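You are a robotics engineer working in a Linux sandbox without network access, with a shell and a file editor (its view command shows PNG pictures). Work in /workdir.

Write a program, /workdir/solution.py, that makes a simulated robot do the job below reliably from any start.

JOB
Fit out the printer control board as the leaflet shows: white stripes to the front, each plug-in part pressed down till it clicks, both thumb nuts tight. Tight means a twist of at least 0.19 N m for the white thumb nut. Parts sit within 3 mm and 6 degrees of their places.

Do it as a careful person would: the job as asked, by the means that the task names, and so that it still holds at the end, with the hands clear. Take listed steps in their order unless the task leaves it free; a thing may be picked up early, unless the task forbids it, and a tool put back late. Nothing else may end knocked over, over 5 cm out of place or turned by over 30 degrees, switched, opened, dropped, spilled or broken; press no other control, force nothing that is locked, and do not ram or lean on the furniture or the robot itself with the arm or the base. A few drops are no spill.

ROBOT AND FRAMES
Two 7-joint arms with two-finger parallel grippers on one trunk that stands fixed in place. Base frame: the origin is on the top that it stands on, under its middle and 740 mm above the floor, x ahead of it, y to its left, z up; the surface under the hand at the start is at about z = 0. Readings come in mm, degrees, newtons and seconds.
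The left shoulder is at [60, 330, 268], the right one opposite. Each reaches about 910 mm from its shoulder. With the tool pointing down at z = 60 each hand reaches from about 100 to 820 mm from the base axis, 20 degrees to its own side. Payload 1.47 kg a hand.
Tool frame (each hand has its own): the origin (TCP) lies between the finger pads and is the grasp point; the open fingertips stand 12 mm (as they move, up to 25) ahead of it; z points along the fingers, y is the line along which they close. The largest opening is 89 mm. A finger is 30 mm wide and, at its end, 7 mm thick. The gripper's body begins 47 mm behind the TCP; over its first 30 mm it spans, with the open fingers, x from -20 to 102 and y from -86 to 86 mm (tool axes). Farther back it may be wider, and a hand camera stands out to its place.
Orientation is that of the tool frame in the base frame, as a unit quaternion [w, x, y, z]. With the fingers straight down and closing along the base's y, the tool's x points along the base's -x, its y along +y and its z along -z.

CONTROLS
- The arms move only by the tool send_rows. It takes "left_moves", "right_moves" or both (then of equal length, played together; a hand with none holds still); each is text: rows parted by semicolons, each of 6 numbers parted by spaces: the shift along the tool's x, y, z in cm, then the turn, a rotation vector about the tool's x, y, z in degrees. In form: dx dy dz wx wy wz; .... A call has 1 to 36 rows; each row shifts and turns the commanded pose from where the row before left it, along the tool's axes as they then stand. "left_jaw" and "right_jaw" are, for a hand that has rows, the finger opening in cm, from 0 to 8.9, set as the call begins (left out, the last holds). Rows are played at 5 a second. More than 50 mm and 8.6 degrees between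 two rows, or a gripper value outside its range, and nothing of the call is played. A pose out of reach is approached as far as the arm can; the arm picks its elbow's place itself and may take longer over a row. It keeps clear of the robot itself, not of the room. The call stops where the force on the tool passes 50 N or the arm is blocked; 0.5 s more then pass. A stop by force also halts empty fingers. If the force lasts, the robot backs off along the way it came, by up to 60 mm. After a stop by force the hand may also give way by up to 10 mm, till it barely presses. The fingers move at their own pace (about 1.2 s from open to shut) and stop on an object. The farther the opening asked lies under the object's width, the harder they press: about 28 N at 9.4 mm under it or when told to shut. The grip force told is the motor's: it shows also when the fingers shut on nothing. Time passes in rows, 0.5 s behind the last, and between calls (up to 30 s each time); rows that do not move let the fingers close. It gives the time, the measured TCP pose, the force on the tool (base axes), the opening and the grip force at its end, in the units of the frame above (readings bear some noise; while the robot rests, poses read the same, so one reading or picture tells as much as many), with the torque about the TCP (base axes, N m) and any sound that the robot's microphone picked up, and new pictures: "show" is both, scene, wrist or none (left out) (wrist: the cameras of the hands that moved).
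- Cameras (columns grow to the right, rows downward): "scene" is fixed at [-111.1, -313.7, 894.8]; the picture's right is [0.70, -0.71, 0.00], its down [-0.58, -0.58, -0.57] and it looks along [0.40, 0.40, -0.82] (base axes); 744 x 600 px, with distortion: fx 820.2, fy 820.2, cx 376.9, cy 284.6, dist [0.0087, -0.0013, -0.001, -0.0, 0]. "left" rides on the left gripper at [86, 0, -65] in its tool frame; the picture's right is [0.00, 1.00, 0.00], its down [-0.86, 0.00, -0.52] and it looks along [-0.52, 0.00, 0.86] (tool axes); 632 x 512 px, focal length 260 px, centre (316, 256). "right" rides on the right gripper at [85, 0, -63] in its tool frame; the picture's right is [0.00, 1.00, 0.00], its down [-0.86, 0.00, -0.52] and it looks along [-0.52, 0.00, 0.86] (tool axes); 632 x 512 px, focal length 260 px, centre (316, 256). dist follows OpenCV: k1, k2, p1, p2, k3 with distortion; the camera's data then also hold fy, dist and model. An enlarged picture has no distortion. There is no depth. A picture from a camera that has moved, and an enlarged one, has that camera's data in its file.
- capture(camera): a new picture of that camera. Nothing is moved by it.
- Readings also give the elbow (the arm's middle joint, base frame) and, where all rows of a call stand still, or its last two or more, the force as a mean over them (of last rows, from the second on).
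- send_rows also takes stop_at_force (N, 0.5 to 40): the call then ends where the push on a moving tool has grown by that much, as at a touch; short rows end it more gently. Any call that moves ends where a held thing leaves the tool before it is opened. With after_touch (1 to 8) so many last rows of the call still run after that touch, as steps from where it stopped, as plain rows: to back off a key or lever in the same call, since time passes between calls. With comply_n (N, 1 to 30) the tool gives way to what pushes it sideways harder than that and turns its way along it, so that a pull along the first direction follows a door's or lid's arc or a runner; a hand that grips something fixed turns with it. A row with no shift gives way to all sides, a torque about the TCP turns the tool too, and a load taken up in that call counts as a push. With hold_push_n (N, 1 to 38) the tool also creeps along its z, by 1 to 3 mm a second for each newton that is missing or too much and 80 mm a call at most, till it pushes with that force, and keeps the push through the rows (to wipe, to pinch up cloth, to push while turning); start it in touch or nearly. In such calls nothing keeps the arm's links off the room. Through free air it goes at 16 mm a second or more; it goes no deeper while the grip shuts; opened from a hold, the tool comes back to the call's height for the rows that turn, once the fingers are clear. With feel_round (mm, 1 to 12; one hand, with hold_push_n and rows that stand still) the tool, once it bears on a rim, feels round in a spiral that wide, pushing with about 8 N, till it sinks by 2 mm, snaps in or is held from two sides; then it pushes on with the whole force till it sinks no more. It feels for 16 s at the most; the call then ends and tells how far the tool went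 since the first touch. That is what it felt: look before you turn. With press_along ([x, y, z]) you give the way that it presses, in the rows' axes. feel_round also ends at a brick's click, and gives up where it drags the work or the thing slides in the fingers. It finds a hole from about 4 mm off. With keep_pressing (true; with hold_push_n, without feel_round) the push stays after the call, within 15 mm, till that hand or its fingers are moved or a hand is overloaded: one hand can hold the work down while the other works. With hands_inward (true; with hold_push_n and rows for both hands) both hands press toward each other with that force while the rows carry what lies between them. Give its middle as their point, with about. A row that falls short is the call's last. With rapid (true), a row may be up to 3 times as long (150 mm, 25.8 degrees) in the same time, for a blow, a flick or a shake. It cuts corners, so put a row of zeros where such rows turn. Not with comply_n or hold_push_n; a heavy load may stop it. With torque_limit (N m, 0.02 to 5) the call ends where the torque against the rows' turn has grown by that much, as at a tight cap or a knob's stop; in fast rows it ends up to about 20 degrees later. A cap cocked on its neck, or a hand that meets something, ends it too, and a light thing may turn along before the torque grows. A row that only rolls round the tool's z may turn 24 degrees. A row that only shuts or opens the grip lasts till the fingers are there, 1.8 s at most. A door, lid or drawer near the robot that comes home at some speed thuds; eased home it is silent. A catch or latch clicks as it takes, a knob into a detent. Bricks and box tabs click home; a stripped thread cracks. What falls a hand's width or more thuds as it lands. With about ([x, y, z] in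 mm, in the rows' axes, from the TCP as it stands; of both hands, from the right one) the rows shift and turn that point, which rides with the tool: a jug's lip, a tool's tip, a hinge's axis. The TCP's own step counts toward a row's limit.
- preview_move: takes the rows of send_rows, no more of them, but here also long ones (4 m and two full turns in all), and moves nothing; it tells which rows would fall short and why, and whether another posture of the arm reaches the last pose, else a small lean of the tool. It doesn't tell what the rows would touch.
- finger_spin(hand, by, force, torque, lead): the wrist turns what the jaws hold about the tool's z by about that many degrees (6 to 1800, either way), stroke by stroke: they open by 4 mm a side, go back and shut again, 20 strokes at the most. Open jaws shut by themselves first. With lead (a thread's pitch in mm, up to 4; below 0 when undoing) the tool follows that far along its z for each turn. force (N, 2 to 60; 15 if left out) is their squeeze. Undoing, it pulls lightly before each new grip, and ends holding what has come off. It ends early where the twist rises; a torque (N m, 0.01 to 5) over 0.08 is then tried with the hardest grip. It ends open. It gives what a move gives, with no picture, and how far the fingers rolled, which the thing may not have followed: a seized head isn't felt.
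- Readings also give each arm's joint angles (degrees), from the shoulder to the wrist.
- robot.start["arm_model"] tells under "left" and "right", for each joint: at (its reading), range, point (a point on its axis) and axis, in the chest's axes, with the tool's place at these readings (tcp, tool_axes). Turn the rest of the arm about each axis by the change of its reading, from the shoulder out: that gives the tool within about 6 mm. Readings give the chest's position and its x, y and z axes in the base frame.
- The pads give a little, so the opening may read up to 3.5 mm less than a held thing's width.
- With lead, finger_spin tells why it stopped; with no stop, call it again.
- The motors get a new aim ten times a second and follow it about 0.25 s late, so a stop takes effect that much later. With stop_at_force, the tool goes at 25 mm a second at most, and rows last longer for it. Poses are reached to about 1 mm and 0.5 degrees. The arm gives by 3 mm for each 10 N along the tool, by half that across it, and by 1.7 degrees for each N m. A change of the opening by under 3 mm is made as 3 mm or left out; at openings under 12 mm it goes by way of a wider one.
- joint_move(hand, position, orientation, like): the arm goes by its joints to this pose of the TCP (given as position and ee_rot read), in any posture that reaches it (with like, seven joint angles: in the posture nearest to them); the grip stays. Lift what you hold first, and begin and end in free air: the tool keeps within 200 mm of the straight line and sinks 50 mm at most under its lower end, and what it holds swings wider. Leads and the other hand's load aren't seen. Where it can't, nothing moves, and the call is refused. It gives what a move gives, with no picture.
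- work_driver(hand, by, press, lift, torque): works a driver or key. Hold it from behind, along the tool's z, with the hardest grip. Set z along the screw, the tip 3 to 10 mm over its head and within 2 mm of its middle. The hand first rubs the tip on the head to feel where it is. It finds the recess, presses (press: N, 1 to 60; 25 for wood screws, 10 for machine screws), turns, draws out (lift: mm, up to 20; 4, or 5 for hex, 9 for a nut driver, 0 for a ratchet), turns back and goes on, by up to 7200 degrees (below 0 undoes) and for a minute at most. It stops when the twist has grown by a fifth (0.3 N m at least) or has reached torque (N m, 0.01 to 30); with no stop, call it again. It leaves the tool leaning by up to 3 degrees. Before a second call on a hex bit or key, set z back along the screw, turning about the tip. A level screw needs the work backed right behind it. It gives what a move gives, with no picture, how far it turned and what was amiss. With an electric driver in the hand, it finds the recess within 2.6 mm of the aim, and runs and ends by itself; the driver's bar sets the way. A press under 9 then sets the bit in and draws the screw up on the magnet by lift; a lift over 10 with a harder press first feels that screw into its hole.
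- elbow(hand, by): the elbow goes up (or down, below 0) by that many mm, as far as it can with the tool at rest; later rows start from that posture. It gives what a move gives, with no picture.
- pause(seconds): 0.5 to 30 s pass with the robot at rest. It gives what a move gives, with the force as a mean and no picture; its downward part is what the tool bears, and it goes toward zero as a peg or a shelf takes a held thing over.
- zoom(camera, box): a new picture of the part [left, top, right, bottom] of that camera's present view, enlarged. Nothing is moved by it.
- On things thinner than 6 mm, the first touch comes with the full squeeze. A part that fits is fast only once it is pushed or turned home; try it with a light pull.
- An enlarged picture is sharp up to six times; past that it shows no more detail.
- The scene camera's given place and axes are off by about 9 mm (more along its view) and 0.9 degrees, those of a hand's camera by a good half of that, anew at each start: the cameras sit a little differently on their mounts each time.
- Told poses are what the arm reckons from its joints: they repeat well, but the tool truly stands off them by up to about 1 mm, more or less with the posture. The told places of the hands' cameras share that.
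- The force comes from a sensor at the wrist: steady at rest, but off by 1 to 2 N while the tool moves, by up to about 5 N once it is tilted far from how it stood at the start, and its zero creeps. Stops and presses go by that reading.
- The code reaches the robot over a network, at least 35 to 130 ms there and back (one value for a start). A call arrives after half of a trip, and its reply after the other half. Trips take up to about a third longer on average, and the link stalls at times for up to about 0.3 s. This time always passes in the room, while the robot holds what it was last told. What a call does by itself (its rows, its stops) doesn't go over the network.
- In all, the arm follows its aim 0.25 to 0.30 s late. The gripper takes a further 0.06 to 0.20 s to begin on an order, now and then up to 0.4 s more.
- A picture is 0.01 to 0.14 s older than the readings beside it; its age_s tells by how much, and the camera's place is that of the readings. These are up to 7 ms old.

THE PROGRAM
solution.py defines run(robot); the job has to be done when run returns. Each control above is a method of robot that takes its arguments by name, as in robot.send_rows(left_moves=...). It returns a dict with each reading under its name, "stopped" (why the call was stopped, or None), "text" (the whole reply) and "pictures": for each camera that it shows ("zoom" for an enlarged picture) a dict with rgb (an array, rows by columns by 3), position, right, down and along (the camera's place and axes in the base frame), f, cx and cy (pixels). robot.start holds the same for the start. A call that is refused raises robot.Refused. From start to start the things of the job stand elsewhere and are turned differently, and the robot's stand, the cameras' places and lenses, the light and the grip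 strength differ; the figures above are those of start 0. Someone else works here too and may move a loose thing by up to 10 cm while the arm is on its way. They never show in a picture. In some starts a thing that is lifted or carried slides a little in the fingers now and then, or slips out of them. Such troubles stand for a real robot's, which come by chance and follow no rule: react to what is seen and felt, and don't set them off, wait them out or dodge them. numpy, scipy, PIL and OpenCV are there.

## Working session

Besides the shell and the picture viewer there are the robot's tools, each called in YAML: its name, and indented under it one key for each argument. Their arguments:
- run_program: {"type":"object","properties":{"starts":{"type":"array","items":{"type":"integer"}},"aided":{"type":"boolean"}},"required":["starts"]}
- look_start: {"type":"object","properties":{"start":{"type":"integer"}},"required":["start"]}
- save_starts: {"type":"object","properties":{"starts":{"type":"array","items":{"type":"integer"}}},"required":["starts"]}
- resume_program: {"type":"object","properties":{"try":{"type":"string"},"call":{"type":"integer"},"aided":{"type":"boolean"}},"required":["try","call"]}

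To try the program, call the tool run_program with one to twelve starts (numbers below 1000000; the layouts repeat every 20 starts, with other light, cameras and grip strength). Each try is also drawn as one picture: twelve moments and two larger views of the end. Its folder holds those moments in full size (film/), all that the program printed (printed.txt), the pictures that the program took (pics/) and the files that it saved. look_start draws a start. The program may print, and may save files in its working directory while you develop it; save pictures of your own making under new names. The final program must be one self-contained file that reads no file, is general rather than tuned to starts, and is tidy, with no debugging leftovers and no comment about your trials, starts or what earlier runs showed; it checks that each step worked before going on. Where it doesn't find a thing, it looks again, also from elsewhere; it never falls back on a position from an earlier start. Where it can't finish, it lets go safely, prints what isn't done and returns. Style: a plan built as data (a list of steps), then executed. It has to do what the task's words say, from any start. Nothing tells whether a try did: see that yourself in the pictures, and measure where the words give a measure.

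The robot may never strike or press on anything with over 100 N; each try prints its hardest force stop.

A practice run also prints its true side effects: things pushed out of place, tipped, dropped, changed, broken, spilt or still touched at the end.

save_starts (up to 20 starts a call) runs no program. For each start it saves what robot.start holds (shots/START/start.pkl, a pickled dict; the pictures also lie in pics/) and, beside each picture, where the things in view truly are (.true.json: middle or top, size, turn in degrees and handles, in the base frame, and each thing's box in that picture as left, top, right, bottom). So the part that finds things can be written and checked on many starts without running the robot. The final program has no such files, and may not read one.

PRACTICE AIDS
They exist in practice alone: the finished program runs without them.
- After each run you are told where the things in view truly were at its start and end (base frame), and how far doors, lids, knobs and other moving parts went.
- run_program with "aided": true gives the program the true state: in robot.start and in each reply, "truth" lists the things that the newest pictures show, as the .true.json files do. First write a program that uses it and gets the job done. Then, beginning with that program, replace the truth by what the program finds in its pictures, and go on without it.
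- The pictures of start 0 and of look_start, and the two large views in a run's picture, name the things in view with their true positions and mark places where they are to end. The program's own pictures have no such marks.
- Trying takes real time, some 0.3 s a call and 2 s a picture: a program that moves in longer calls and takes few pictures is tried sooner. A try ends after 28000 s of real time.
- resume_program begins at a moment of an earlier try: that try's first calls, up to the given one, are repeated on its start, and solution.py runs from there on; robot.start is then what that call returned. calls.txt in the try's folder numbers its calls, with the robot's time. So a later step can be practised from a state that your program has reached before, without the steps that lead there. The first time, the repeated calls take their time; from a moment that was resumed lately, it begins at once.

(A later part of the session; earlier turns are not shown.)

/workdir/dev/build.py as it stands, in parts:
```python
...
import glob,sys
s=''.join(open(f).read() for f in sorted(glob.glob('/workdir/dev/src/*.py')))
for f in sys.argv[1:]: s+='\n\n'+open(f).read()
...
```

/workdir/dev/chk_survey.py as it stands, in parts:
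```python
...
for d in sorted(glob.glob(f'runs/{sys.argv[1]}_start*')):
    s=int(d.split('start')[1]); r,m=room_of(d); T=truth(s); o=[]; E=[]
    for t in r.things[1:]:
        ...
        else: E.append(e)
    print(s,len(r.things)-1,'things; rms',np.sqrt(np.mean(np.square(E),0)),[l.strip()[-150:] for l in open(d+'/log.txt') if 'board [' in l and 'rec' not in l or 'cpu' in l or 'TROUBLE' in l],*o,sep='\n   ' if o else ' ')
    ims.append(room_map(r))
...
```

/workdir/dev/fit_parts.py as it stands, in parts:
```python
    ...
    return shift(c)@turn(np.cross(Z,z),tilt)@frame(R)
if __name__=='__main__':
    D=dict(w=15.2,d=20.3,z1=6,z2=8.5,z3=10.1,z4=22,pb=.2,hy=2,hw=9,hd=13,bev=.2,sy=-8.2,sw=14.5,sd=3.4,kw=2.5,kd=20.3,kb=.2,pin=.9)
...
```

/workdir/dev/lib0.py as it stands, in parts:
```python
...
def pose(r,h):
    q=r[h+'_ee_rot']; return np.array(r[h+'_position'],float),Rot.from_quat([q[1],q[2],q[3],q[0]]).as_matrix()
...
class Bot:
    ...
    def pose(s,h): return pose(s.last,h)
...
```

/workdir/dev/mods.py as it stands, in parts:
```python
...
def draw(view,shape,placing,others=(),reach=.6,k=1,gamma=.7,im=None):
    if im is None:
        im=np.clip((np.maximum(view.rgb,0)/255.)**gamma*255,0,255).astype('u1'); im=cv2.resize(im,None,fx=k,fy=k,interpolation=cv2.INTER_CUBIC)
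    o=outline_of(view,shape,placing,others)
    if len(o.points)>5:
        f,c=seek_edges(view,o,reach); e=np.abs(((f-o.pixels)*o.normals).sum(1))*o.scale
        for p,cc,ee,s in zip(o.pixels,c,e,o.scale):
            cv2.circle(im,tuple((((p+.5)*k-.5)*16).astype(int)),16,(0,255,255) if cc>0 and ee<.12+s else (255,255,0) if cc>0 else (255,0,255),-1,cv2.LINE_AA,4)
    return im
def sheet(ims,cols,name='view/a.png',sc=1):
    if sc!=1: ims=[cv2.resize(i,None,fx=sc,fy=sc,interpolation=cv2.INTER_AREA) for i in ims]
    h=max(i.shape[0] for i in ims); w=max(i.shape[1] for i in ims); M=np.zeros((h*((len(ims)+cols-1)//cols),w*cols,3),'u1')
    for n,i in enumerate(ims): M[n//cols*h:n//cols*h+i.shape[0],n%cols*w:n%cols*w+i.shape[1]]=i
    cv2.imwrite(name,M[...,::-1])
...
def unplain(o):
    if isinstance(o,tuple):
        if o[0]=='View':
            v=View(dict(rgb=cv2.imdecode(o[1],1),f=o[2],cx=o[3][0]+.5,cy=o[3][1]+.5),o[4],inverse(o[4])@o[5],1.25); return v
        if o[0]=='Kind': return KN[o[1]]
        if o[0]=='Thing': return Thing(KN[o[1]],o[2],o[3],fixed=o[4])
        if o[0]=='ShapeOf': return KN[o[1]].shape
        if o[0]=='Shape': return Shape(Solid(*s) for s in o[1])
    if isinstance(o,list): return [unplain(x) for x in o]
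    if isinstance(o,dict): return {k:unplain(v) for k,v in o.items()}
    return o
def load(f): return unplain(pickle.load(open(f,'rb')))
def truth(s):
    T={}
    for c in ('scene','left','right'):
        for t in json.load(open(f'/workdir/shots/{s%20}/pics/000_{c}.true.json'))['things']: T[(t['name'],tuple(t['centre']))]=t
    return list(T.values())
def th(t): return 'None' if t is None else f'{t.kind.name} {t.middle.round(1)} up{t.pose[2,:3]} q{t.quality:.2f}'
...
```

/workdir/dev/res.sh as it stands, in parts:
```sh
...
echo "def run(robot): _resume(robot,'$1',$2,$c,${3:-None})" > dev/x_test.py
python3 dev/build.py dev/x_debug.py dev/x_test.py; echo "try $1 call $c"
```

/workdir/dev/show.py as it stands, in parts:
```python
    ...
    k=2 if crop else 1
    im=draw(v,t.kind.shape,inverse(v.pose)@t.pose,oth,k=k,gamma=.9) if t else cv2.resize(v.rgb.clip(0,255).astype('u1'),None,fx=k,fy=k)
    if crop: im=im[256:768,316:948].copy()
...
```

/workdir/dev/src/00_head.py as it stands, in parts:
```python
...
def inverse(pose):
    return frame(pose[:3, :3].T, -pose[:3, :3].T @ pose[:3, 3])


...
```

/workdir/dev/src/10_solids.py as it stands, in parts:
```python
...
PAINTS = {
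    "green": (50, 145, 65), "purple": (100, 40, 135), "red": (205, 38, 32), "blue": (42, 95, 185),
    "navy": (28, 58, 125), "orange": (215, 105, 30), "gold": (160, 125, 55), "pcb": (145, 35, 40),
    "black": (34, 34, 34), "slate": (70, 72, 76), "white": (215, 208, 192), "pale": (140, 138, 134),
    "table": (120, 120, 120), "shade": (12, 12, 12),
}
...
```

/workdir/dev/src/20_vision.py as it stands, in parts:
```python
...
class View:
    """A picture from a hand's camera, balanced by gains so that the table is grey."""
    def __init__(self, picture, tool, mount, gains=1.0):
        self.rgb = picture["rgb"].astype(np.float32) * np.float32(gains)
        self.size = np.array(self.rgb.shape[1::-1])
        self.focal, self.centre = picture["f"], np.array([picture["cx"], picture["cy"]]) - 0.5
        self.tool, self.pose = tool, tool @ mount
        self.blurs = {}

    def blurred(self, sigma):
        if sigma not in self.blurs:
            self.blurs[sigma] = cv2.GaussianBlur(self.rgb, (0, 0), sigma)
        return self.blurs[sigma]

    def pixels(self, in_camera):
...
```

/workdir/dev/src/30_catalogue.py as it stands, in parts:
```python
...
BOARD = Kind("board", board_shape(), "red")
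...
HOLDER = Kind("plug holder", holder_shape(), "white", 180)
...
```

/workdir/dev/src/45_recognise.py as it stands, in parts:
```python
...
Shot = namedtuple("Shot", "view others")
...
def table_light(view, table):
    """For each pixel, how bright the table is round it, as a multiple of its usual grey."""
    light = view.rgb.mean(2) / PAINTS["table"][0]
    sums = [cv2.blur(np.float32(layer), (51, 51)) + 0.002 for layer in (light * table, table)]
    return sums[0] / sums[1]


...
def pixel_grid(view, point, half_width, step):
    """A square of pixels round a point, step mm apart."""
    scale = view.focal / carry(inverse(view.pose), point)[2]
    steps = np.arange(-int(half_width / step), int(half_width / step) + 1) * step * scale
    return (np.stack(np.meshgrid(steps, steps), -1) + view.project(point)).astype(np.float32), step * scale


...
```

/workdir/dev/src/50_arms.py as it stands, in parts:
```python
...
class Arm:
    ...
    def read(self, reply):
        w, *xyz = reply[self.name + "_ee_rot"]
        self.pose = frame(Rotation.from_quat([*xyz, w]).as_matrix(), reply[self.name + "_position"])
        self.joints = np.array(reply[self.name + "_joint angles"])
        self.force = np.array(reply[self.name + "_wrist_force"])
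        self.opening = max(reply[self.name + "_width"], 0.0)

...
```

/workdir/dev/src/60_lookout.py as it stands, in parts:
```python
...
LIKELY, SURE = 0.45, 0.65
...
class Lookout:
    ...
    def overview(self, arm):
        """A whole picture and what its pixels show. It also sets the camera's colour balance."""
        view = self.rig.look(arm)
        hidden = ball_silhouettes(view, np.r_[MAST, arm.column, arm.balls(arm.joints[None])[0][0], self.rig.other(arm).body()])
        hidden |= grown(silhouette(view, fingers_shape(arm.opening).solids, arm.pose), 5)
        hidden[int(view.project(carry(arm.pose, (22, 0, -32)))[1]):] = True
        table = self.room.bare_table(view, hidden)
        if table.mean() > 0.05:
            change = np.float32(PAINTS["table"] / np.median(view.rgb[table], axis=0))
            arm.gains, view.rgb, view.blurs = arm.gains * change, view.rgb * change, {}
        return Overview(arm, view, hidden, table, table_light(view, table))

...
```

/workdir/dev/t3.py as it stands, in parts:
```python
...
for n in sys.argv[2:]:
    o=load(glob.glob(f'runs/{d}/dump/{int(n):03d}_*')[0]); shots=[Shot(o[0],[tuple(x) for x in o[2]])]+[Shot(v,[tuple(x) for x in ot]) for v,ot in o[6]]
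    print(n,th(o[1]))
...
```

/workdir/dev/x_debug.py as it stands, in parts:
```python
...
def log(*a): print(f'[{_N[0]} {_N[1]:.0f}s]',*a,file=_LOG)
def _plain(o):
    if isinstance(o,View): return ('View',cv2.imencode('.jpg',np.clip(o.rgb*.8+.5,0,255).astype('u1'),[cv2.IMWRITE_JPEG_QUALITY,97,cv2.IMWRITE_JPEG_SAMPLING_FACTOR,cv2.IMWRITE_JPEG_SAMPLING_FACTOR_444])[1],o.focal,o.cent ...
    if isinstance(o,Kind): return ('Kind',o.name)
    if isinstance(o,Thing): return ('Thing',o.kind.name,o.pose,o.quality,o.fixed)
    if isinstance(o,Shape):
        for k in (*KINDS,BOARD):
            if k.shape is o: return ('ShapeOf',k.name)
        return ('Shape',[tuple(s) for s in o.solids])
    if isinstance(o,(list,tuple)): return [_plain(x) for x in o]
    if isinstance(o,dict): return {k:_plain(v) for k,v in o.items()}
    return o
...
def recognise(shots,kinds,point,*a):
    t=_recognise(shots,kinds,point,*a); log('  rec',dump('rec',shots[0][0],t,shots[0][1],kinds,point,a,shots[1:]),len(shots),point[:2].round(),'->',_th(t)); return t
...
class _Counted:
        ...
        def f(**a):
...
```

```bash
cd /workdir && python3 - <<'E'
def sub(f,a,b,n=1):
    p='/workdir/dev/'+f; s=open(p).read(); assert s.count(a)>=1,(f,a); open(p,'w').write(s.replace(a,b,n))
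sub('src/20_vision.py','''        self.rgb = picture["rgb"].astype(np.float32) * np.float32(gains)
''','''        self.picture, self.rgb, self.gains = picture, picture["rgb"], np.float32(gains)
''')
sub('src/20_vision.py','''        self.blurs = {}

    def blurred(self, sigma):
        if sigma not in self.blurs:
            self.blurs[sigma] = cv2.GaussianBlur(self.rgb, (0, 0), sigma)
        return self.blurs[sigma]
''','''
    @functools.lru_cache(10)
    def blurred(self, sigma):
        return cv2.GaussianBlur(self.rgb.astype(np.float32) * self.gains, (0, 0), sigma)
''')
sub('src/45_recognise.py','light = view.rgb.mean(2) /','light = view.blurred(0.6).mean(2) /')
sub('src/60_lookout.py','''            change = np.float32(PAINTS["table"] / np.median(view.rgb[table], axis=0))
            arm.gains, view.rgb, view.blurs = arm.gains * change, view.rgb * change, {}
''','''            arm.gains = PAINTS["table"] / np.median(view.rgb[table], axis=0)
            view = View(view.picture, arm.pose, arm.mount, arm.gains)
''')
sub('x_debug.py',"np.clip(o.rgb*.8+.5,0,255).astype('u1')","o.rgb")
sub('x_debug.py',"o.focal,o.centre,o.tool,o.pose)","o.focal,o.centre,o.tool,o.pose,o.gains)")
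sub('mods.py',"inverse(o[4])@o[5],1.25)","inverse(o[4])@o[5],o[6] if len(o)>6 else 1.25)")
sub('mods.py',"np.maximum(view.rgb,0)/255.","view.rgb*view.gains/255.")
sub('show.py',"v.rgb.clip(0,255)","(v.rgb*v.gains).clip(0,255)")
sub('chk_survey.py',"    s=int(d.split('start')[1]); r,m","    if not os.path.exists(d+'/state0.pkl'): continue\n    s=int(d.split('start')[1]); r,m")
sub('chk_survey.py',"""[l.strip()[-150:] for l in open(d+'/log.txt') if 'board [' in l and 'rec' not in l or 'cpu' in l or 'TROUBLE' in l],""","")
E
python3 dev/chk_survey.py 020 | sed 's/  */ /g'
```

```text
1
 14
 things; rms
 [0.53 0.99 0.53]
 narrow terminal block [373.4 203.7 12.7] up[-0.13 0.11 -0.99] q0.73 vs green motor driver [-0.6 5.7 3.7]
10
 15
 things; rms
 [1.24 1. 0.39]
 purple driver [294.6 166.4 7.3] up[ 0.98 -0. -0.2 ] q0.72 vs purple motor driver [-2.4 2.4 0.3]
 red fuse [249.3 -14.3 2.6] up[-0. 1. 0.] q0.74 vs red fuse [-1.7 2.7 -0.4]
 red fuse [456.4 9.3 9.5] up[0. 0. 1.] q0.64 vs orange fan bridge [-10.6 0.3 1.5]
 radio module [422.2 169.4 7.2] up[-0. -0. 1.] q0.73 vs blue radio module [ 3.2 -3.6 0.2]
 green driver [197.3 205.1 7.3] up[ 0.98 -0. -0.2 ] q0.76 vs green motor driver [ 2.3 -3.9 0.3]
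15
 14
 things; rms
 [0.65 1.09 0.37]
 narrow terminal block [ 4.7 96.1 11.7] up[-0. 0.05 -1. ] q0.81 vs green motor driver [-2.3 6.1 4.7]
4
 15
 things; rms
 [1.2 0.71 0.4 ]
 plug holder [ 241.5 -118.3 5.3] up[ 0. -0. 1.] q0.97 vs blue fuse [64.5 40.7 2.3]
5
 14
 things; rms
 [1.26 0.51 0.42]
 purple driver [325.6 156.5 9.8] up[ 0.06 0.95 -0.29] q0.54 vs purple motor driver [ 0.6 -1.5 2.8]
6
 17
 things; rms
 [0.71 0.77 0.33]
 red fuse [441.6 4.2 9.5] up[-0. 0. 1.] q0.67 vs orange fan bridge [2.6 0.2 1.5]
 red fuse [452.3 -3.6 2.6] up[0. 1. 0.] q0.62 vs orange fan bridge [13.3 -7.6 -5.4]
 green driver [ 225.9 -126.8 11.4] up[ 0.19 -0.97 -0.16] q0.46 vs green motor driver [-0.1 -1.8 4.4]
 red fuse [427.2 4.6 9.5] up[ 0. -0. 1.] q0.72 vs orange fan bridge [-11.8 0.6 1.5]
 fan bridge [438.7 -0.5 7.4] up[-0. -0. -1.] q0.76 vs orange fan bridge [-0.3 -4.5 -0.6]
8
 14
 things; rms
 [0.94 2.19 0.29]
 green driver [385.9 174.2 7.3] up[ 0.98 0. -0.2 ] q0.78 vs green motor driver [-2.1 4.2 0.3]
 fan bridge [387.9 -28.8 7.4] up[-0. -0. 1.] q0.70 vs orange fan bridge [-1.1 3.2 -0.6]
 wide terminal block [ 26.7 -87.5 6.2] up[0. 1. 0.] q0.75 vs wide terminal block [-0.3 4.5 0.2]
 narrow terminal block [173.8 -10.9 6. ] up[1. 0. 0.] q0.95 vs narrow terminal block [-1.2 3.1 -0. ]
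 green driver [133.1 195.2 7.3] up[ 0.98 -0. -0.2 ] q0.73 vs green motor driver [0.1 3.2 0.3]
 purple driver [166.9 112. 7.3] up[ 0.98 -0. -0.2 ] q0.69 vs purple motor driver [-0.1 3. 0.3]
 purple driver [138.4 251.4 7.3] up[ 0.98 0. -0.2 ] q0.47 vs purple motor driver [0.4 3.4 0.3]
 blue fuse [ 364.2 -227.1 2.6] up[-0. 1. -0.] q0.87 vs blue fuse [-1.8 2.9 -0.4]
 thumb nut [ 316.3 -119.8 7.4] up[ 0. -0. 1.] q0.79 vs white thumb nut [-0.7 3.2 -0.6]
 thumb nut [ 298.7 -219.3 7.4] up[0. 0. 1.] q0.84 vs white thumb nut [-1.3 2.7 -0.6]
 plug holder [ 239. -166.7 5.3] up[-0. 0. 1.] q0.76 vs white plug holder [-1. 3.3 0.3]
9
 14
 things; rms
 [1.28 1.07 0.39]
 narrow terminal block [387.6 159.3 11.7] up[-0. 0.05 -1. ] q0.74 vs green motor driver [-7.4 1.3 4.7]
 purple driver [453. 75.9 7.3] up[ 0.98 -0. -0.2 ] q0.84 vs purple motor driver [-4. -2.1 0.3]
 radio module [530.5 227.8 7.2] up[-0. -0. 1.] q0.80 vs blue radio module [-3.5 -1.2 0.2]
 blue fuse [ 489.2 -213.1 5.8] up[ 0.03 0.95 -0.32] q0.79 vs blue fuse [-0.8 -1.1 2.8]
```

View /workdir/view/a.png

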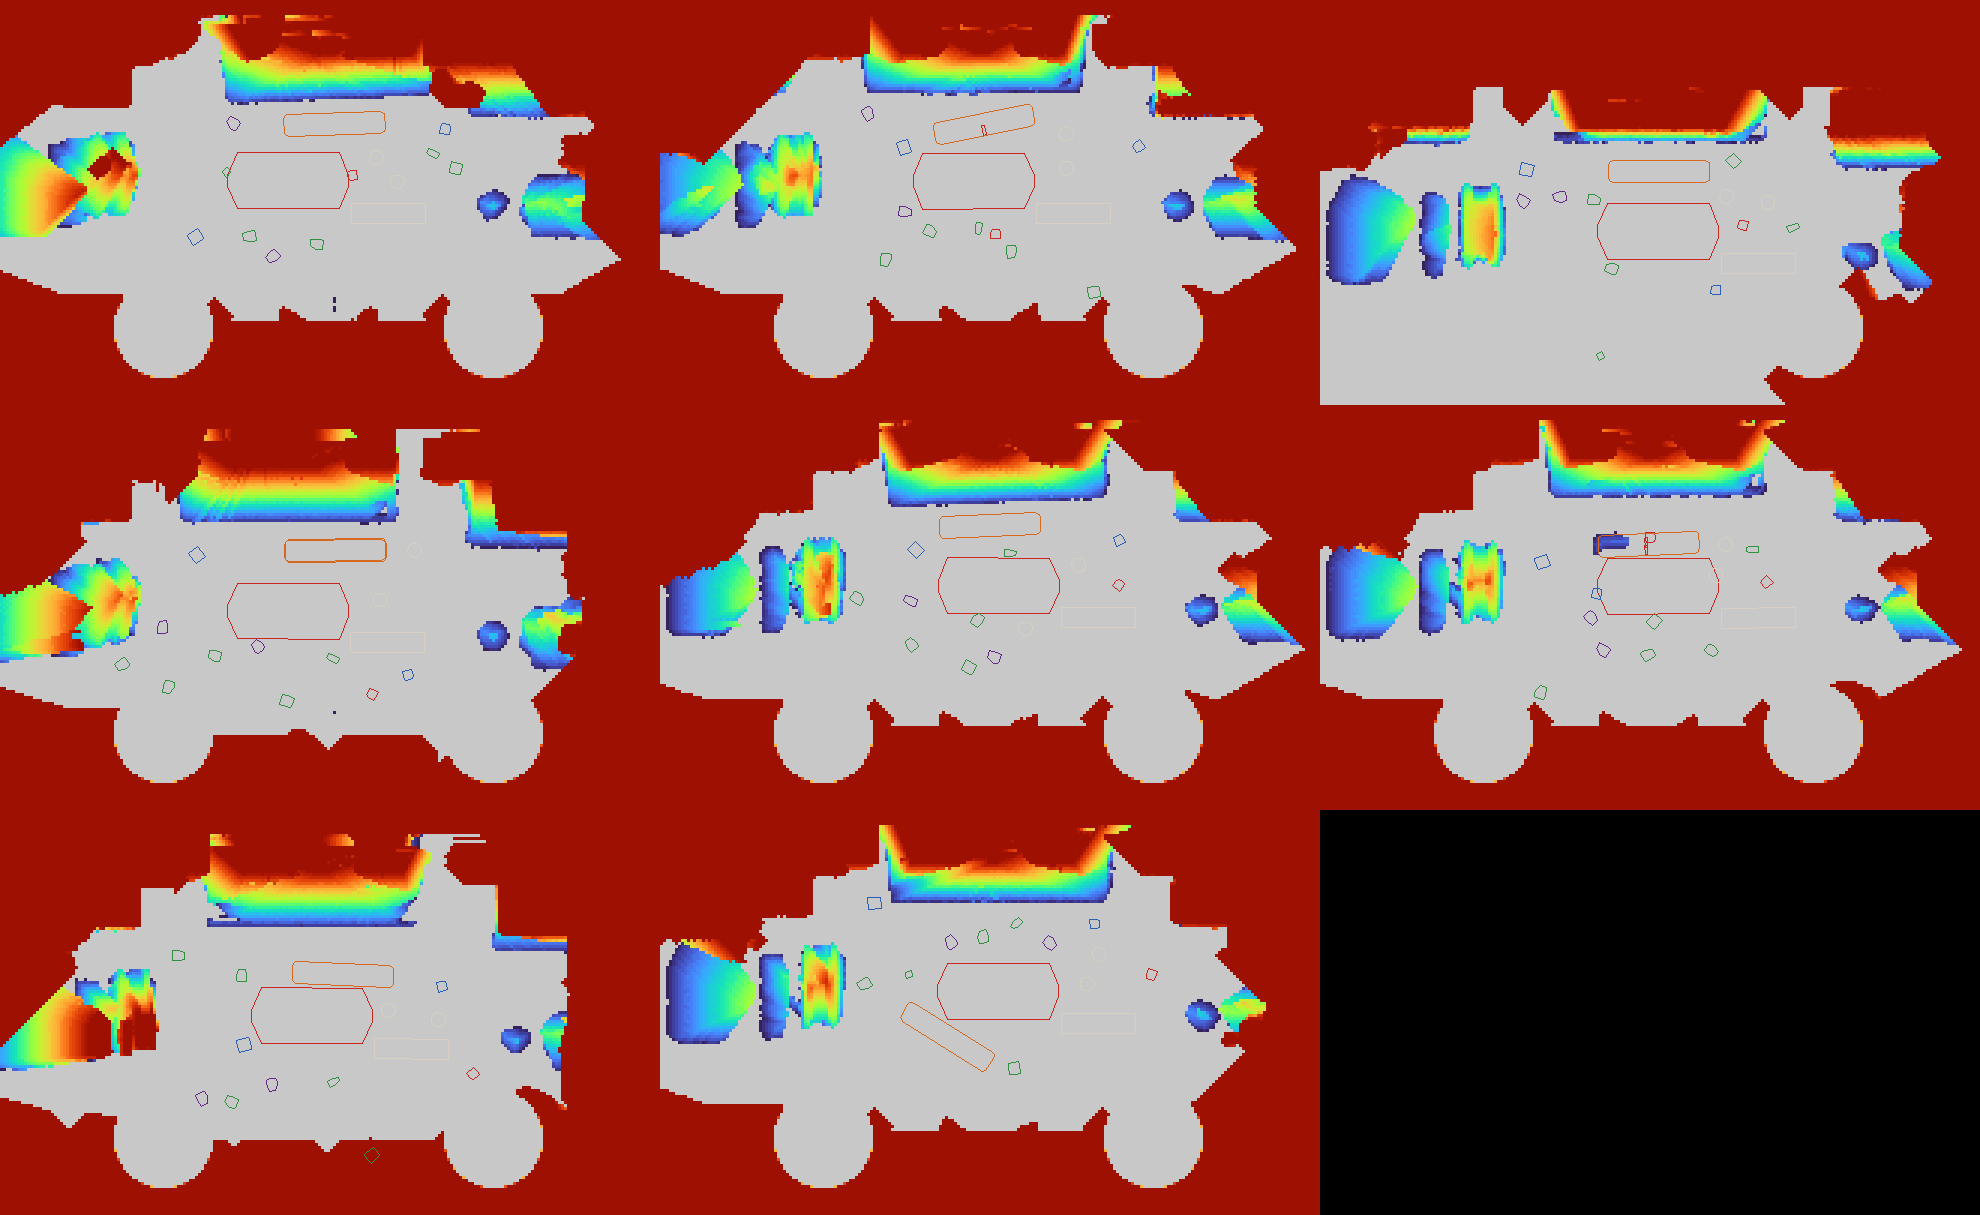

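```bash
cd /workdir && cat > dev/ev_rec.py <<'E'
"""ev_rec.py runs... : re-runs recognise on the dumps of runs in which nothing was moved"""
import os; os.environ['OPENBLAS_NUM_THREADS']='1'
import sys; sys.path.insert(0,'dev')
from mods import *
import multiprocessing as mp, collections
cv2.setNumThreads(1)
UP={'driver':(.98,0,-.2),'fuse':(0,1,0),'wide':(0,1,0),'narrow':(1,0,0)}
def one(f):
    s=int(f.split('start')[1].split('/')[0]); o=load(f)
    if o[3][0] is BOARD: return None
    T=[t for t in truth(s) if any(all(w in t['name'] for w in k.name.split()) for k in o[3]) and np.linalg.norm((t['centre']-o[4])[:2])<(70 if 'bridge' in t['name'] or 'holder' in t['name'] else 16)]
    shots=[Shot(o[0],[tuple(x) for x in o[2]])]+[Shot(v,[tuple(x) for x in ot]) for v,ot in o[6]]
    t0=time.process_time(); t=recognise(shots,o[3],o[4],*o[5]); dt=time.process_time()-t0
    near='near' if o[0].pose[2,3]<260 else 'far'; key=(near,min(len(shots),2)); tag=f.split('/')[1][4:]+' '+f.split('/')[-1][:3]
    if not T: return (('none',0),not(t and t.quality>LIKELY and t.kind is not HOLDER),f'{tag} junk {th(t)}',dt,None,0)
    b=T[0]; ok=t is not None and all(w in b['name'] for w in t.kind.name.split())
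    if ok:
        e=t.middle-b['centre']; up=next((v for k,v in UP.items() if k in b['name']),(0,0,1)); u=t.pose[2,:3]
        ok=np.linalg.norm(e)<(3 if near=='near' else 6) and (abs(u@up) if 'fuse' in b['name'] else u@up)>(.97 if b['tilt'] in (0,90,101,102) else .85)
    return key,ok and t.quality>LIKELY,f"{tag} {key} {b['name']} tilt {b['tilt']}: {'ok ' if ok else ''}{th(t)} {(t.middle-b['centre']).round(1) if t else ''}",dt,(e if ok else None),(t.quality if t else 0)
if __name__=='__main__':
    fs=sorted(f for a in sys.argv[1:] if a[0]!='-' for f in glob.glob(f'runs/{a}*/dump/*_rec.pkl'))
    with mp.Pool(2) as p: R=[r for r in p.map(one,fs,4) if r]
    for key in sorted({r[0] for r in R}):
        g=[r for r in R if r[0]==key]; E=[r[4] for r in g if r[4] is not None]
        print(key,sum(r[1] for r in g),'/',len(g),'t',np.mean([r[3] for r in g]).round(2),'rms',np.sqrt(np.mean(np.square(E),0)) if E else '','q',np.percentile([r[5] for r in g if r[1]],[0,10,50]))
    for r in R:
        if not r[1] and ('-v' in sys.argv or r[0][0]=='near'): print(' ',re.sub(' +',' ',r[2]))
E
time python3 dev/ev_rec.py 020 -v | cut -c1-170
```

```text
('far', 1) 150 / 179 t 0.6 rms [1.25 1.6  0.41] q [0.46 0.59 0.77]
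('far', 2) 21 / 40 t 0.81 rms [1.26 1.45 0.95] q [0.46 0.48 0.57]
('near', 1) 13 / 27 t 0.69 rms [1.04 0.8  0.36] q [0.6  0.68 0.81]
('near', 2) 51 / 64 t 0.79 rms [0.8  0.69 0.39] q [0.45 0.59 0.79]
('none', 0) 265 / 286 t 0.35 rms  q [0. 0. 0.]
  start1 002 ('far', 1) green motor driver tilt 101: green driver [231.9 25.6 11.6] up[ 0.12 -0.97 -0.21] q0.47 [3.9 1.6 4.6]
  start1 004 ('far', 1) green motor driver tilt 86: narrow terminal block [373.4 203.5 13.1] up[-0.12 0.2 -0.97] q0.78 [-0.6 5.5 4.1]
  start1 039 junk thumb nut [ 495.5 -422.2 13.5] up[0.5 0.87 0. ] q0.46
  start1 053 ('near', 2) green motor driver tilt 101: green driver [230.9 22.7 7.3] up[-0.98 0. -0.2 ] q0.54 [ 2.9 -1.3 0.3]
  start1 054 ('near', 1) green motor driver tilt 101: green driver [230.9 22.7 7.3] up[-0.98 -0. -0.2 ] q0.46 [ 2.9 -1.3 0.3]
  start1 057 ('near', 2) green motor driver tilt 101: green driver [245. 157.8 7.3] up[-0.98 0. -0.2 ] q0.47 [2. 0.8 0.3]
  start1 059 ('near', 2) green motor driver tilt 86: green driver [371.4 195.2 10.7] up[ 0.03 -1. 0.05] q0.20 [-2.6 -2.8 1.7]
  start1 060 ('near', 1) green motor driver tilt 86: green driver [371.2 195.7 10.5] up[-0.01 -1. 0.06] q0.31 [-2.8 -2.3 1.5]
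  start1 061 ('near', 1) green motor driver tilt 86: green driver [373.5 197.8 11.5] up[ 0.15 -0.99 0.06] q0.45 [-0.5 -0.2 2.5]
  start1 063 ('near', 2) blue radio module tilt 0: thumb nut [239.5 251.1 8.8] up[0.17 0.01 0.99] q0.03 [ -2.5 -13.9 1.8]
  start1 064 ('near', 1) blue radio module tilt 0: thumb nut [238.3 253.4 8.5] up[0.1 0.07 0.99] q0.03 [ -3.7 -11.6 1.5]
  start10 005 ('far', 1) purple motor driver tilt 101: ok purple driver [487.7 241.7 7.3] up[ 0.98 0. -0.2 ] q0.37 [-1.3 1.7 0.3]
  start10 009 junk red fuse [456.4 9.3 9.5] up[0. 0. 1.] q0.64
  start10 013 junk fan bridge [465.7 11.1 7.4] up[ 0. -0. 1.] q0.87
  start10 018 ('far', 2) blue radio module tilt 0: ok radio module [420.2 171.1 11.8] up[-0.01 -0.01 1. ] q0.42 [ 1.2 -1.9 4.8]
  start10 026 junk fan bridge [468.5 8.8 7.4] up[-0. -0. 1.] q0.69
  start10 054 ('near', 2) green motor driver tilt 101: narrow terminal block [207.4 -43.3 11.7] up[-0. 0.05 -1. ] q0.17 [-3.6 2.7 4.7]
  start10 055 ('near', 1) green motor driver tilt 101: narrow terminal block [207.9 -42.8 11.7] up[-0. 0.05 -1. ] q0.00 [-3.1 3.2 4.7]
  start15 003 ('far', 1) green motor driver tilt 101: ok green driver [180.6 73. 7.3] up[ 0.98 0. -0.2 ] q0.43 [ 0.6 -2. 0.3]
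  start15 009 junk fan bridge [374. -21.4 7.4] up[-0. -0. 1.] q0.75
  start15 013 ('far', 1) green motor driver tilt 101: narrow terminal block [ 4.7 96.1 11.7] up[-0. 0.05 -1. ] q0.81 [-2.3 6.1 4.7]
  start15 016 ('far', 1) green motor driver tilt 101: ok green driver [177.8 74.1 7.3] up[ 0.98 0. -0.2 ] q0.34 [-2.2 -0.9 0.3]
  start15 033 ('far', 2) green motor driver tilt 101: green driver [180.5 74.1 7.3] up[-0.98 -0. -0.2 ] q0.44 [ 0.5 -0.9 0.3]
  start15 034 ('far', 1) green motor driver tilt 101: green driver [180.6 74.1 7.3] up[-0.98 0. -0.2 ] q0.64 [ 0.6 -0.9 0.3]
  start15 050 ('near', 2) wide terminal block tilt 90: wide terminal block [ 392.2 -172.4 6.2] up[-0. 1. -0.] q0.46 [-2.8 -2.4 0.2]
  start15 051 ('near', 1) wide terminal block tilt 90: wide terminal block [ 392. -172.3 6.2] up[-0. 1. -0.] q0.57 [-3. -2.3 0.2]
  start2 004 ('far', 1) green motor driver tilt 101: ok green driver [374.9 -40.3 7.3] up[ 0.98 0. -0.2 ] q0.37 [1.9 0.7 0.3]
  start2 012 ('far', 1) green motor driver tilt 101: narrow terminal block [170.1 37.8 11.7] up[ 0. 0.05 -1. ] q0.89 [ 6.1 -2.2 4.7]
  start2 023 ('far', 1) green motor driver tilt 101: ok green driver [373.8 -39.9 7.3] up[ 0.98 -0. -0.2 ] q0.40 [0.8 1.1 0.3]
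  start2 025 junk red fuse [502.6 47.8 9.3] up[-0. -0.22 0.97] q0.46
  start2 043 ('far', 2) green motor driver tilt 101: ok green driver [374. -40.1 7.3] up[ 0.98 0. -0.2 ] q0.30 [1. 0.9 0.3]
  start2 050 ('far', 2) green motor driver tilt 101: ok green driver [372.6 -40.5 7.3] up[ 0.98 0. -0.2 ] q0.42 [-0.4 0.5 0.3]
  start4 007 junk fan bridge [424.9 -14.1 7.4] up[-0. 0. 1.] q0.77
  start4 012 ('far', 2) purple motor driver tilt 93: purple driver [235.3 140.3 9.9] up[-0. -1. -0.1] q0.25 [ 0.3 -1.7 1.9]
  start4 013 ('far', 1) purple motor driver tilt 93: ok purple driver [236.3 139.7 7.6] up[ 1. 0. -0.04] q0.39 [ 1.3 -2.3 -0.4]
  start4 027 junk fan bridge [427.3 -13.5 7.4] up[-0. -0. 1.] q0.67
  start4 062 ('near', 2) green motor driver tilt 101: narrow terminal block [219. 233.7 12.5] up[-0.15 -0.05 -0.99] q0.13 [4. 4.7 5.5]
  start4 063 ('near', 1) green motor driver tilt 101: narrow terminal block [219.1 233.9 12.6] up[ 0.05 -0.17 -0.98] q0.14 [4.1 4.9 5.6]
  start4 065 ('near', 2) purple motor driver tilt 101: purple driver [278.7 330.8 8.7] up[-0. 0.91 -0.42] q0.11 [ 5.7 -1.2 1.7]
  start4 066 ('near', 1) purple motor driver tilt 101: purple driver [278.7 329.9 8.7] up[ 0. 0.91 -0.42] q0.08 [ 5.7 -2.1 1.7]
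  start5 002 ('far', 1) narrow terminal block tilt 90: wide terminal block [420.3 -39.1 11. ] up[ 1. -0. -0.] q0.52 [1.3 2.9 5. ]
  start5 007 ('far', 1) purple motor driver tilt 101: ok purple driver [213.2 -10.4 7.3] up[ 0.98 -0. -0.2 ] q0.37 [ 1.2 -0.4 0.3]
  start5 008 ('far', 1) purple motor driver tilt 101: purple driver [327.7 156.8 9.9] up[-0. -1. -0.1] q0.45 [ 2.7 -1.2 2.9]
  start5 013 junk fan bridge [475.7 -3. 7.4] up[-0. 0. 1.] q0.80
  start5 017 ('far', 2) purple motor driver tilt 101: purple driver [324.2 156.3 7.3] up[-0.98 0. -0.2 ] q0.55 [-0.8 -1.7 0.3]
  start5 018 ('far', 1) purple motor driver tilt 101: purple driver [324.2 156.3 7.3] up[-0.98 0. -0.2 ] q0.56 [-0.8 -1.7 0.3]
  start5 019 ('far', 1) purple motor driver tilt 101: purple driver [211.9 -10.7 10.2] up[ 0.08 0.97 -0.22] q0.55 [-0.1 -0.7 3.2]
  start5 021 ('far', 2) purple motor driver tilt 101: purple driver [329.7 155. 7.3] up[-0.98 -0. -0.2 ] q0.40 [ 4.7 -3. 0.3]
  start5 022 ('far', 1) purple motor driver tilt 101: purple driver [325.6 156.5 9.7] up[ 0.06 0.95 -0.3 ] q0.50 [ 0.6 -1.5 2.7]
  start5 026 ('far', 2) purple motor driver tilt 101: purple driver [329. 162.3 12.8] up[0.11 0.1 0.99] q0.19 [4. 4.3 5.8]
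  start5 027 ('far', 1) purple motor driver tilt 101: purple driver [328.5 160.3 11.2] up[-0. 0. 1.] q0.15 [3.5 2.3 4.2]
  start5 037 ('far', 2) narrow terminal block tilt 90: ok narrow terminal block [420. -42.3 7.5] up[ 0.97 -0.21 0.13] q0.39 [ 1. -0.3 1.5]
  start5 039 ('far', 2) purple motor driver tilt 101: purple driver [217.6 -11.8 11.6] up[ 0.29 -0.95 -0.14] q0.36 [ 5.6 -1.8 4.6]
  start5 040 ('far', 1) purple motor driver tilt 101: purple driver [217.5 -11.3 11. ] up[ 0.17 -0.98 -0.13] q0.37 [ 5.5 -1.3 4. ]
  start5 041 junk purple driver [218. -11.3 9.9] up[-0. -1. -0.1] q0.62
  start5 071 ('near', 2) green motor driver tilt 95: green driver [284.6 19.6 7.3] up[-0.98 0. -0.2 ] q0.46 [-2.4 -1.4 -0.7]
  start5 072 ('near', 1) green motor driver tilt 95: green driver [283.7 18.8 7.3] up[-0.98 -0. -0.2 ] q0.36 [-3.3 -2.2 -0.7]
  start5 080 ('near', 1) purple motor driver tilt 101: purple driver [324. 156.9 7.3] up[-0.98 0. -0.2 ] q0.74 [-1. -1.1 0.3]
  start5 082 ('near', 2) green motor driver tilt 101: ok green driver [327.2 263.5 7.3] up[ 0.98 -0. -0.2 ] q0.39 [-1.8 1.5 0.3]
  start5 083 ('near', 1) green motor driver tilt 101: narrow terminal block [323.6 257.9 9.1] up[ 0.97 0.14 -0.21] q0.40 [-5.4 -4.1 2.1]
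  start6 004 ('far', 1) purple motor driver tilt 101: purple driver [230.9 91.3 11.6] up[ 0.09 -0.97 -0.23] q0.50 [3.9 0.3 4.6]
  start6 008 junk red fuse [441.6 4.2 9.5] up[0. 0. 1.] q0.67
  start6 009 junk red fuse [452.4 4.6 9.5] up[ 0. -0. 1.] q0.48
  start6 011 junk fan bridge [440.2 4.5 7.4] up[ 0. -0. 1.] q0.66
  start6 012 junk fan bridge [439.9 4.4 8.2] up[-0. 0.03 1. ] q0.71
  start6 026 junk fan bridge [438.9 7.1 9.2] up[0.02 0.01 1. ] q0.58
  start6 037 ('far', 1) orange fan bridge tilt 0: ok fan bridge [443. 7.3 7.4] up[-0. 0. 1.] q0.41 [ 4. 3.3 -0.6]
  start6 038 ('far', 1) orange fan bridge tilt 0: ok fan bridge [443.2 7.2 7.4] up[-0. 0. 1.] q0.38 [ 4.2 3.2 -0.6]
  start6 047 junk red fuse [427.2 4.6 9.5] up[-0. 0. 1.] q0.72
  start6 048 junk fan bridge [438.5 4.6 7.4] up[ 0. -0. 1.] q0.59
  start6 049 junk fan bridge [438.4 4.6 7.4] up[ 0. -0. 1.] q0.59
  start6 053 ('far', 2) green motor driver tilt 101: ok green driver [ 226.1 -123.1 7.3] up[ 0.98 0. -0.2 ] q0.44 [0.1 1.9 0.3]
  start6 056 ('far', 2) green motor driver tilt 101: ok green driver [ 226.7 -124.4 7.3] up[ 0.98 0. -0.2 ] q0.44 [0.7 0.6 0.3]
  start6 057 ('far', 1) green motor driver tilt 101: ok green driver [ 226.8 -124.5 7.3] up[ 0.98 0. -0.2 ] q0.44 [0.8 0.5 0.3]
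  start6 059 ('far', 2) green motor driver tilt 101: green driver [ 227.1 -126.8 10.5] up[ 0.14 0.96 -0.23] q0.21 [ 1.1 -1.8 3.5]
  start6 060 ('far', 1) green motor driver tilt 101: green driver [ 225.8 -126.9 11.3] up[ 0.19 -0.97 -0.15] q0.46 [-0.2 -1.9 4.3]
  start6 062 junk fan bridge [438.7 -0.4 7.4] up[-0. -0. -1.] q0.69
  start6 064 junk red fuse [452.3 -3.6 2.6] up[0. 1. 0.] q0.62
  start7 014 ('far', 2) green motor driver tilt 101: ok green driver [258. 261.3 7.3] up[ 0.98 -0. -0.2 ] q0.45 [ 0. -0.7 0.3]
  start7 022 ('far', 2) purple motor driver tilt 101: purple driver [457.3 306.6 14.6] up[ 0.2 -0.96 -0.17] q0.51 [-0.7 -3.4 7.6]
  start8 005 ('far', 1) green motor driver tilt 101: ok green driver [427.3 304. 7.3] up[ 0.98 -0. -0.2 ] q0.42 [0.3 6. 0.3]
  start8 009 ('far', 1) orange fan bridge tilt 0: fan bridge [382.1 -23.7 10.3] up[ 0.02 -0.05 1. ] q0.48 [-6.9 8.3 2.3]
  start8 012 ('far', 1) blue radio module tilt 0: radio module [246.8 172.2 7.2] up[ 0. -0. 1.] q0.61 [-0.2 6.2 0.2]
  start8 015 ('far', 2) blue radio module tilt 0: ok radio module [246.9 168.8 7.2] up[-0. 0. 1.] q0.36 [-0.1 2.8 0.2]
  start8 024 ('far', 1) purple motor driver tilt 101: ok purple driver [138.4 251.4 7.3] up[ 0.98 -0. -0.2 ] q0.40 [0.4 3.4 0.3]
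  start8 030 junk fan bridge [385.2 -30.9 7.4] up[-0. -0. 1.] q0.55
  start8 032 ('far', 2) orange fan bridge tilt 0: fan bridge [382.7 -23.5 10.9] up[ 0.03 -0.05 1. ] q0.22 [-6.3 8.5 2.9]
  start9 004 ('far', 1) green motor driver tilt 101: narrow terminal block [387.8 159. 11.7] up[-0. 0.05 -1. ] q0.87 [-7.2 1. 4.7]
  start9 012 ('far', 2) orange fan bridge tilt 0: ok fan bridge [263.3 82.1 7.4] up[-0. 0. 1.] q0.42 [ 0.3 -0.9 -0.6]
  start9 021 ('far', 2) blue radio module tilt 0: ok radio module [530.7 227.8 7.2] up[-0. -0. 1.] q0.45 [-3.3 -1.2 0.2]
  start9 055 ('near', 2) green motor driver tilt 101: green driver [464.9 10.3 7.3] up[-0.98 -0. -0.2 ] q0.60 [-1.1 -0.7 0.3]
  start9 056 ('near', 1) green motor driver tilt 101: green driver [464.9 10.3 7.3] up[-0.98 -0. -0.2 ] q0.64 [-1.1 -0.7 0.3]
  start9 057 ('near', 1) green motor driver tilt 101: narrow terminal block [468.3 8.3 12.5] up[-0.03 -0.16 -0.99] q0.80 [ 2.3 -2.7 5.5]
  start9 064 ('near', 2) blue radio module tilt 0: ok radio module [534.3 228.9 7.2] up[0. 0. 1.] q0.43 [ 0.3 -0.1 0.2]
  start9 066 ('near', 2) green motor driver tilt 101: narrow terminal block [365.8 257.8 11.7] up[-0. 0. 1.] q0.12 [-3.2 9.8 4.7]
  start9 067 ('near', 1) green motor driver tilt 101: green driver [367.4 254.4 8.7] up[ 0. 0.91 -0.42] q0.03 [-1.6 6.4 1.7]
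real	2m37.655s
user	5m12.572s
sys	0m0.348s
```

```bash
cd /workdir && cat > dev/raw.py <<'E'
"""raw.py run n n run n : crops round the point, without overlay"""
import sys; sys.path.insert(0,'/workdir/dev')
from mods import *
ims=[]
for n in sys.argv[1:]:
    if 'start' in n: d='runs/'+n; continue
    o=load(glob.glob(f'{d}/dump/{int(n):03d}_*')[0]); v=o[0]; g,_=pixel_grid(v,o[4]*(1,1,0)+Z*7,24,.16)
    im=cv2.remap(v.rgb*v.gains,g,None,cv2.INTER_CUBIC).clip(0,255).astype('u1'); cv2.putText(im,d[14:]+' '+n,(4,16),0,.5,(255,255,0),1); ims.append(im)
sheet(ims,6)
E
python3 dev/raw.py 020_start1 53 57 59 63 2 4 020_start10 54 5 020_start15 50 3 13 34 020_start2 4 12 020_start4 62 65 020_start5 71 80 82 7 020_start9 55 57 64 66
```

```text
(no output)
```

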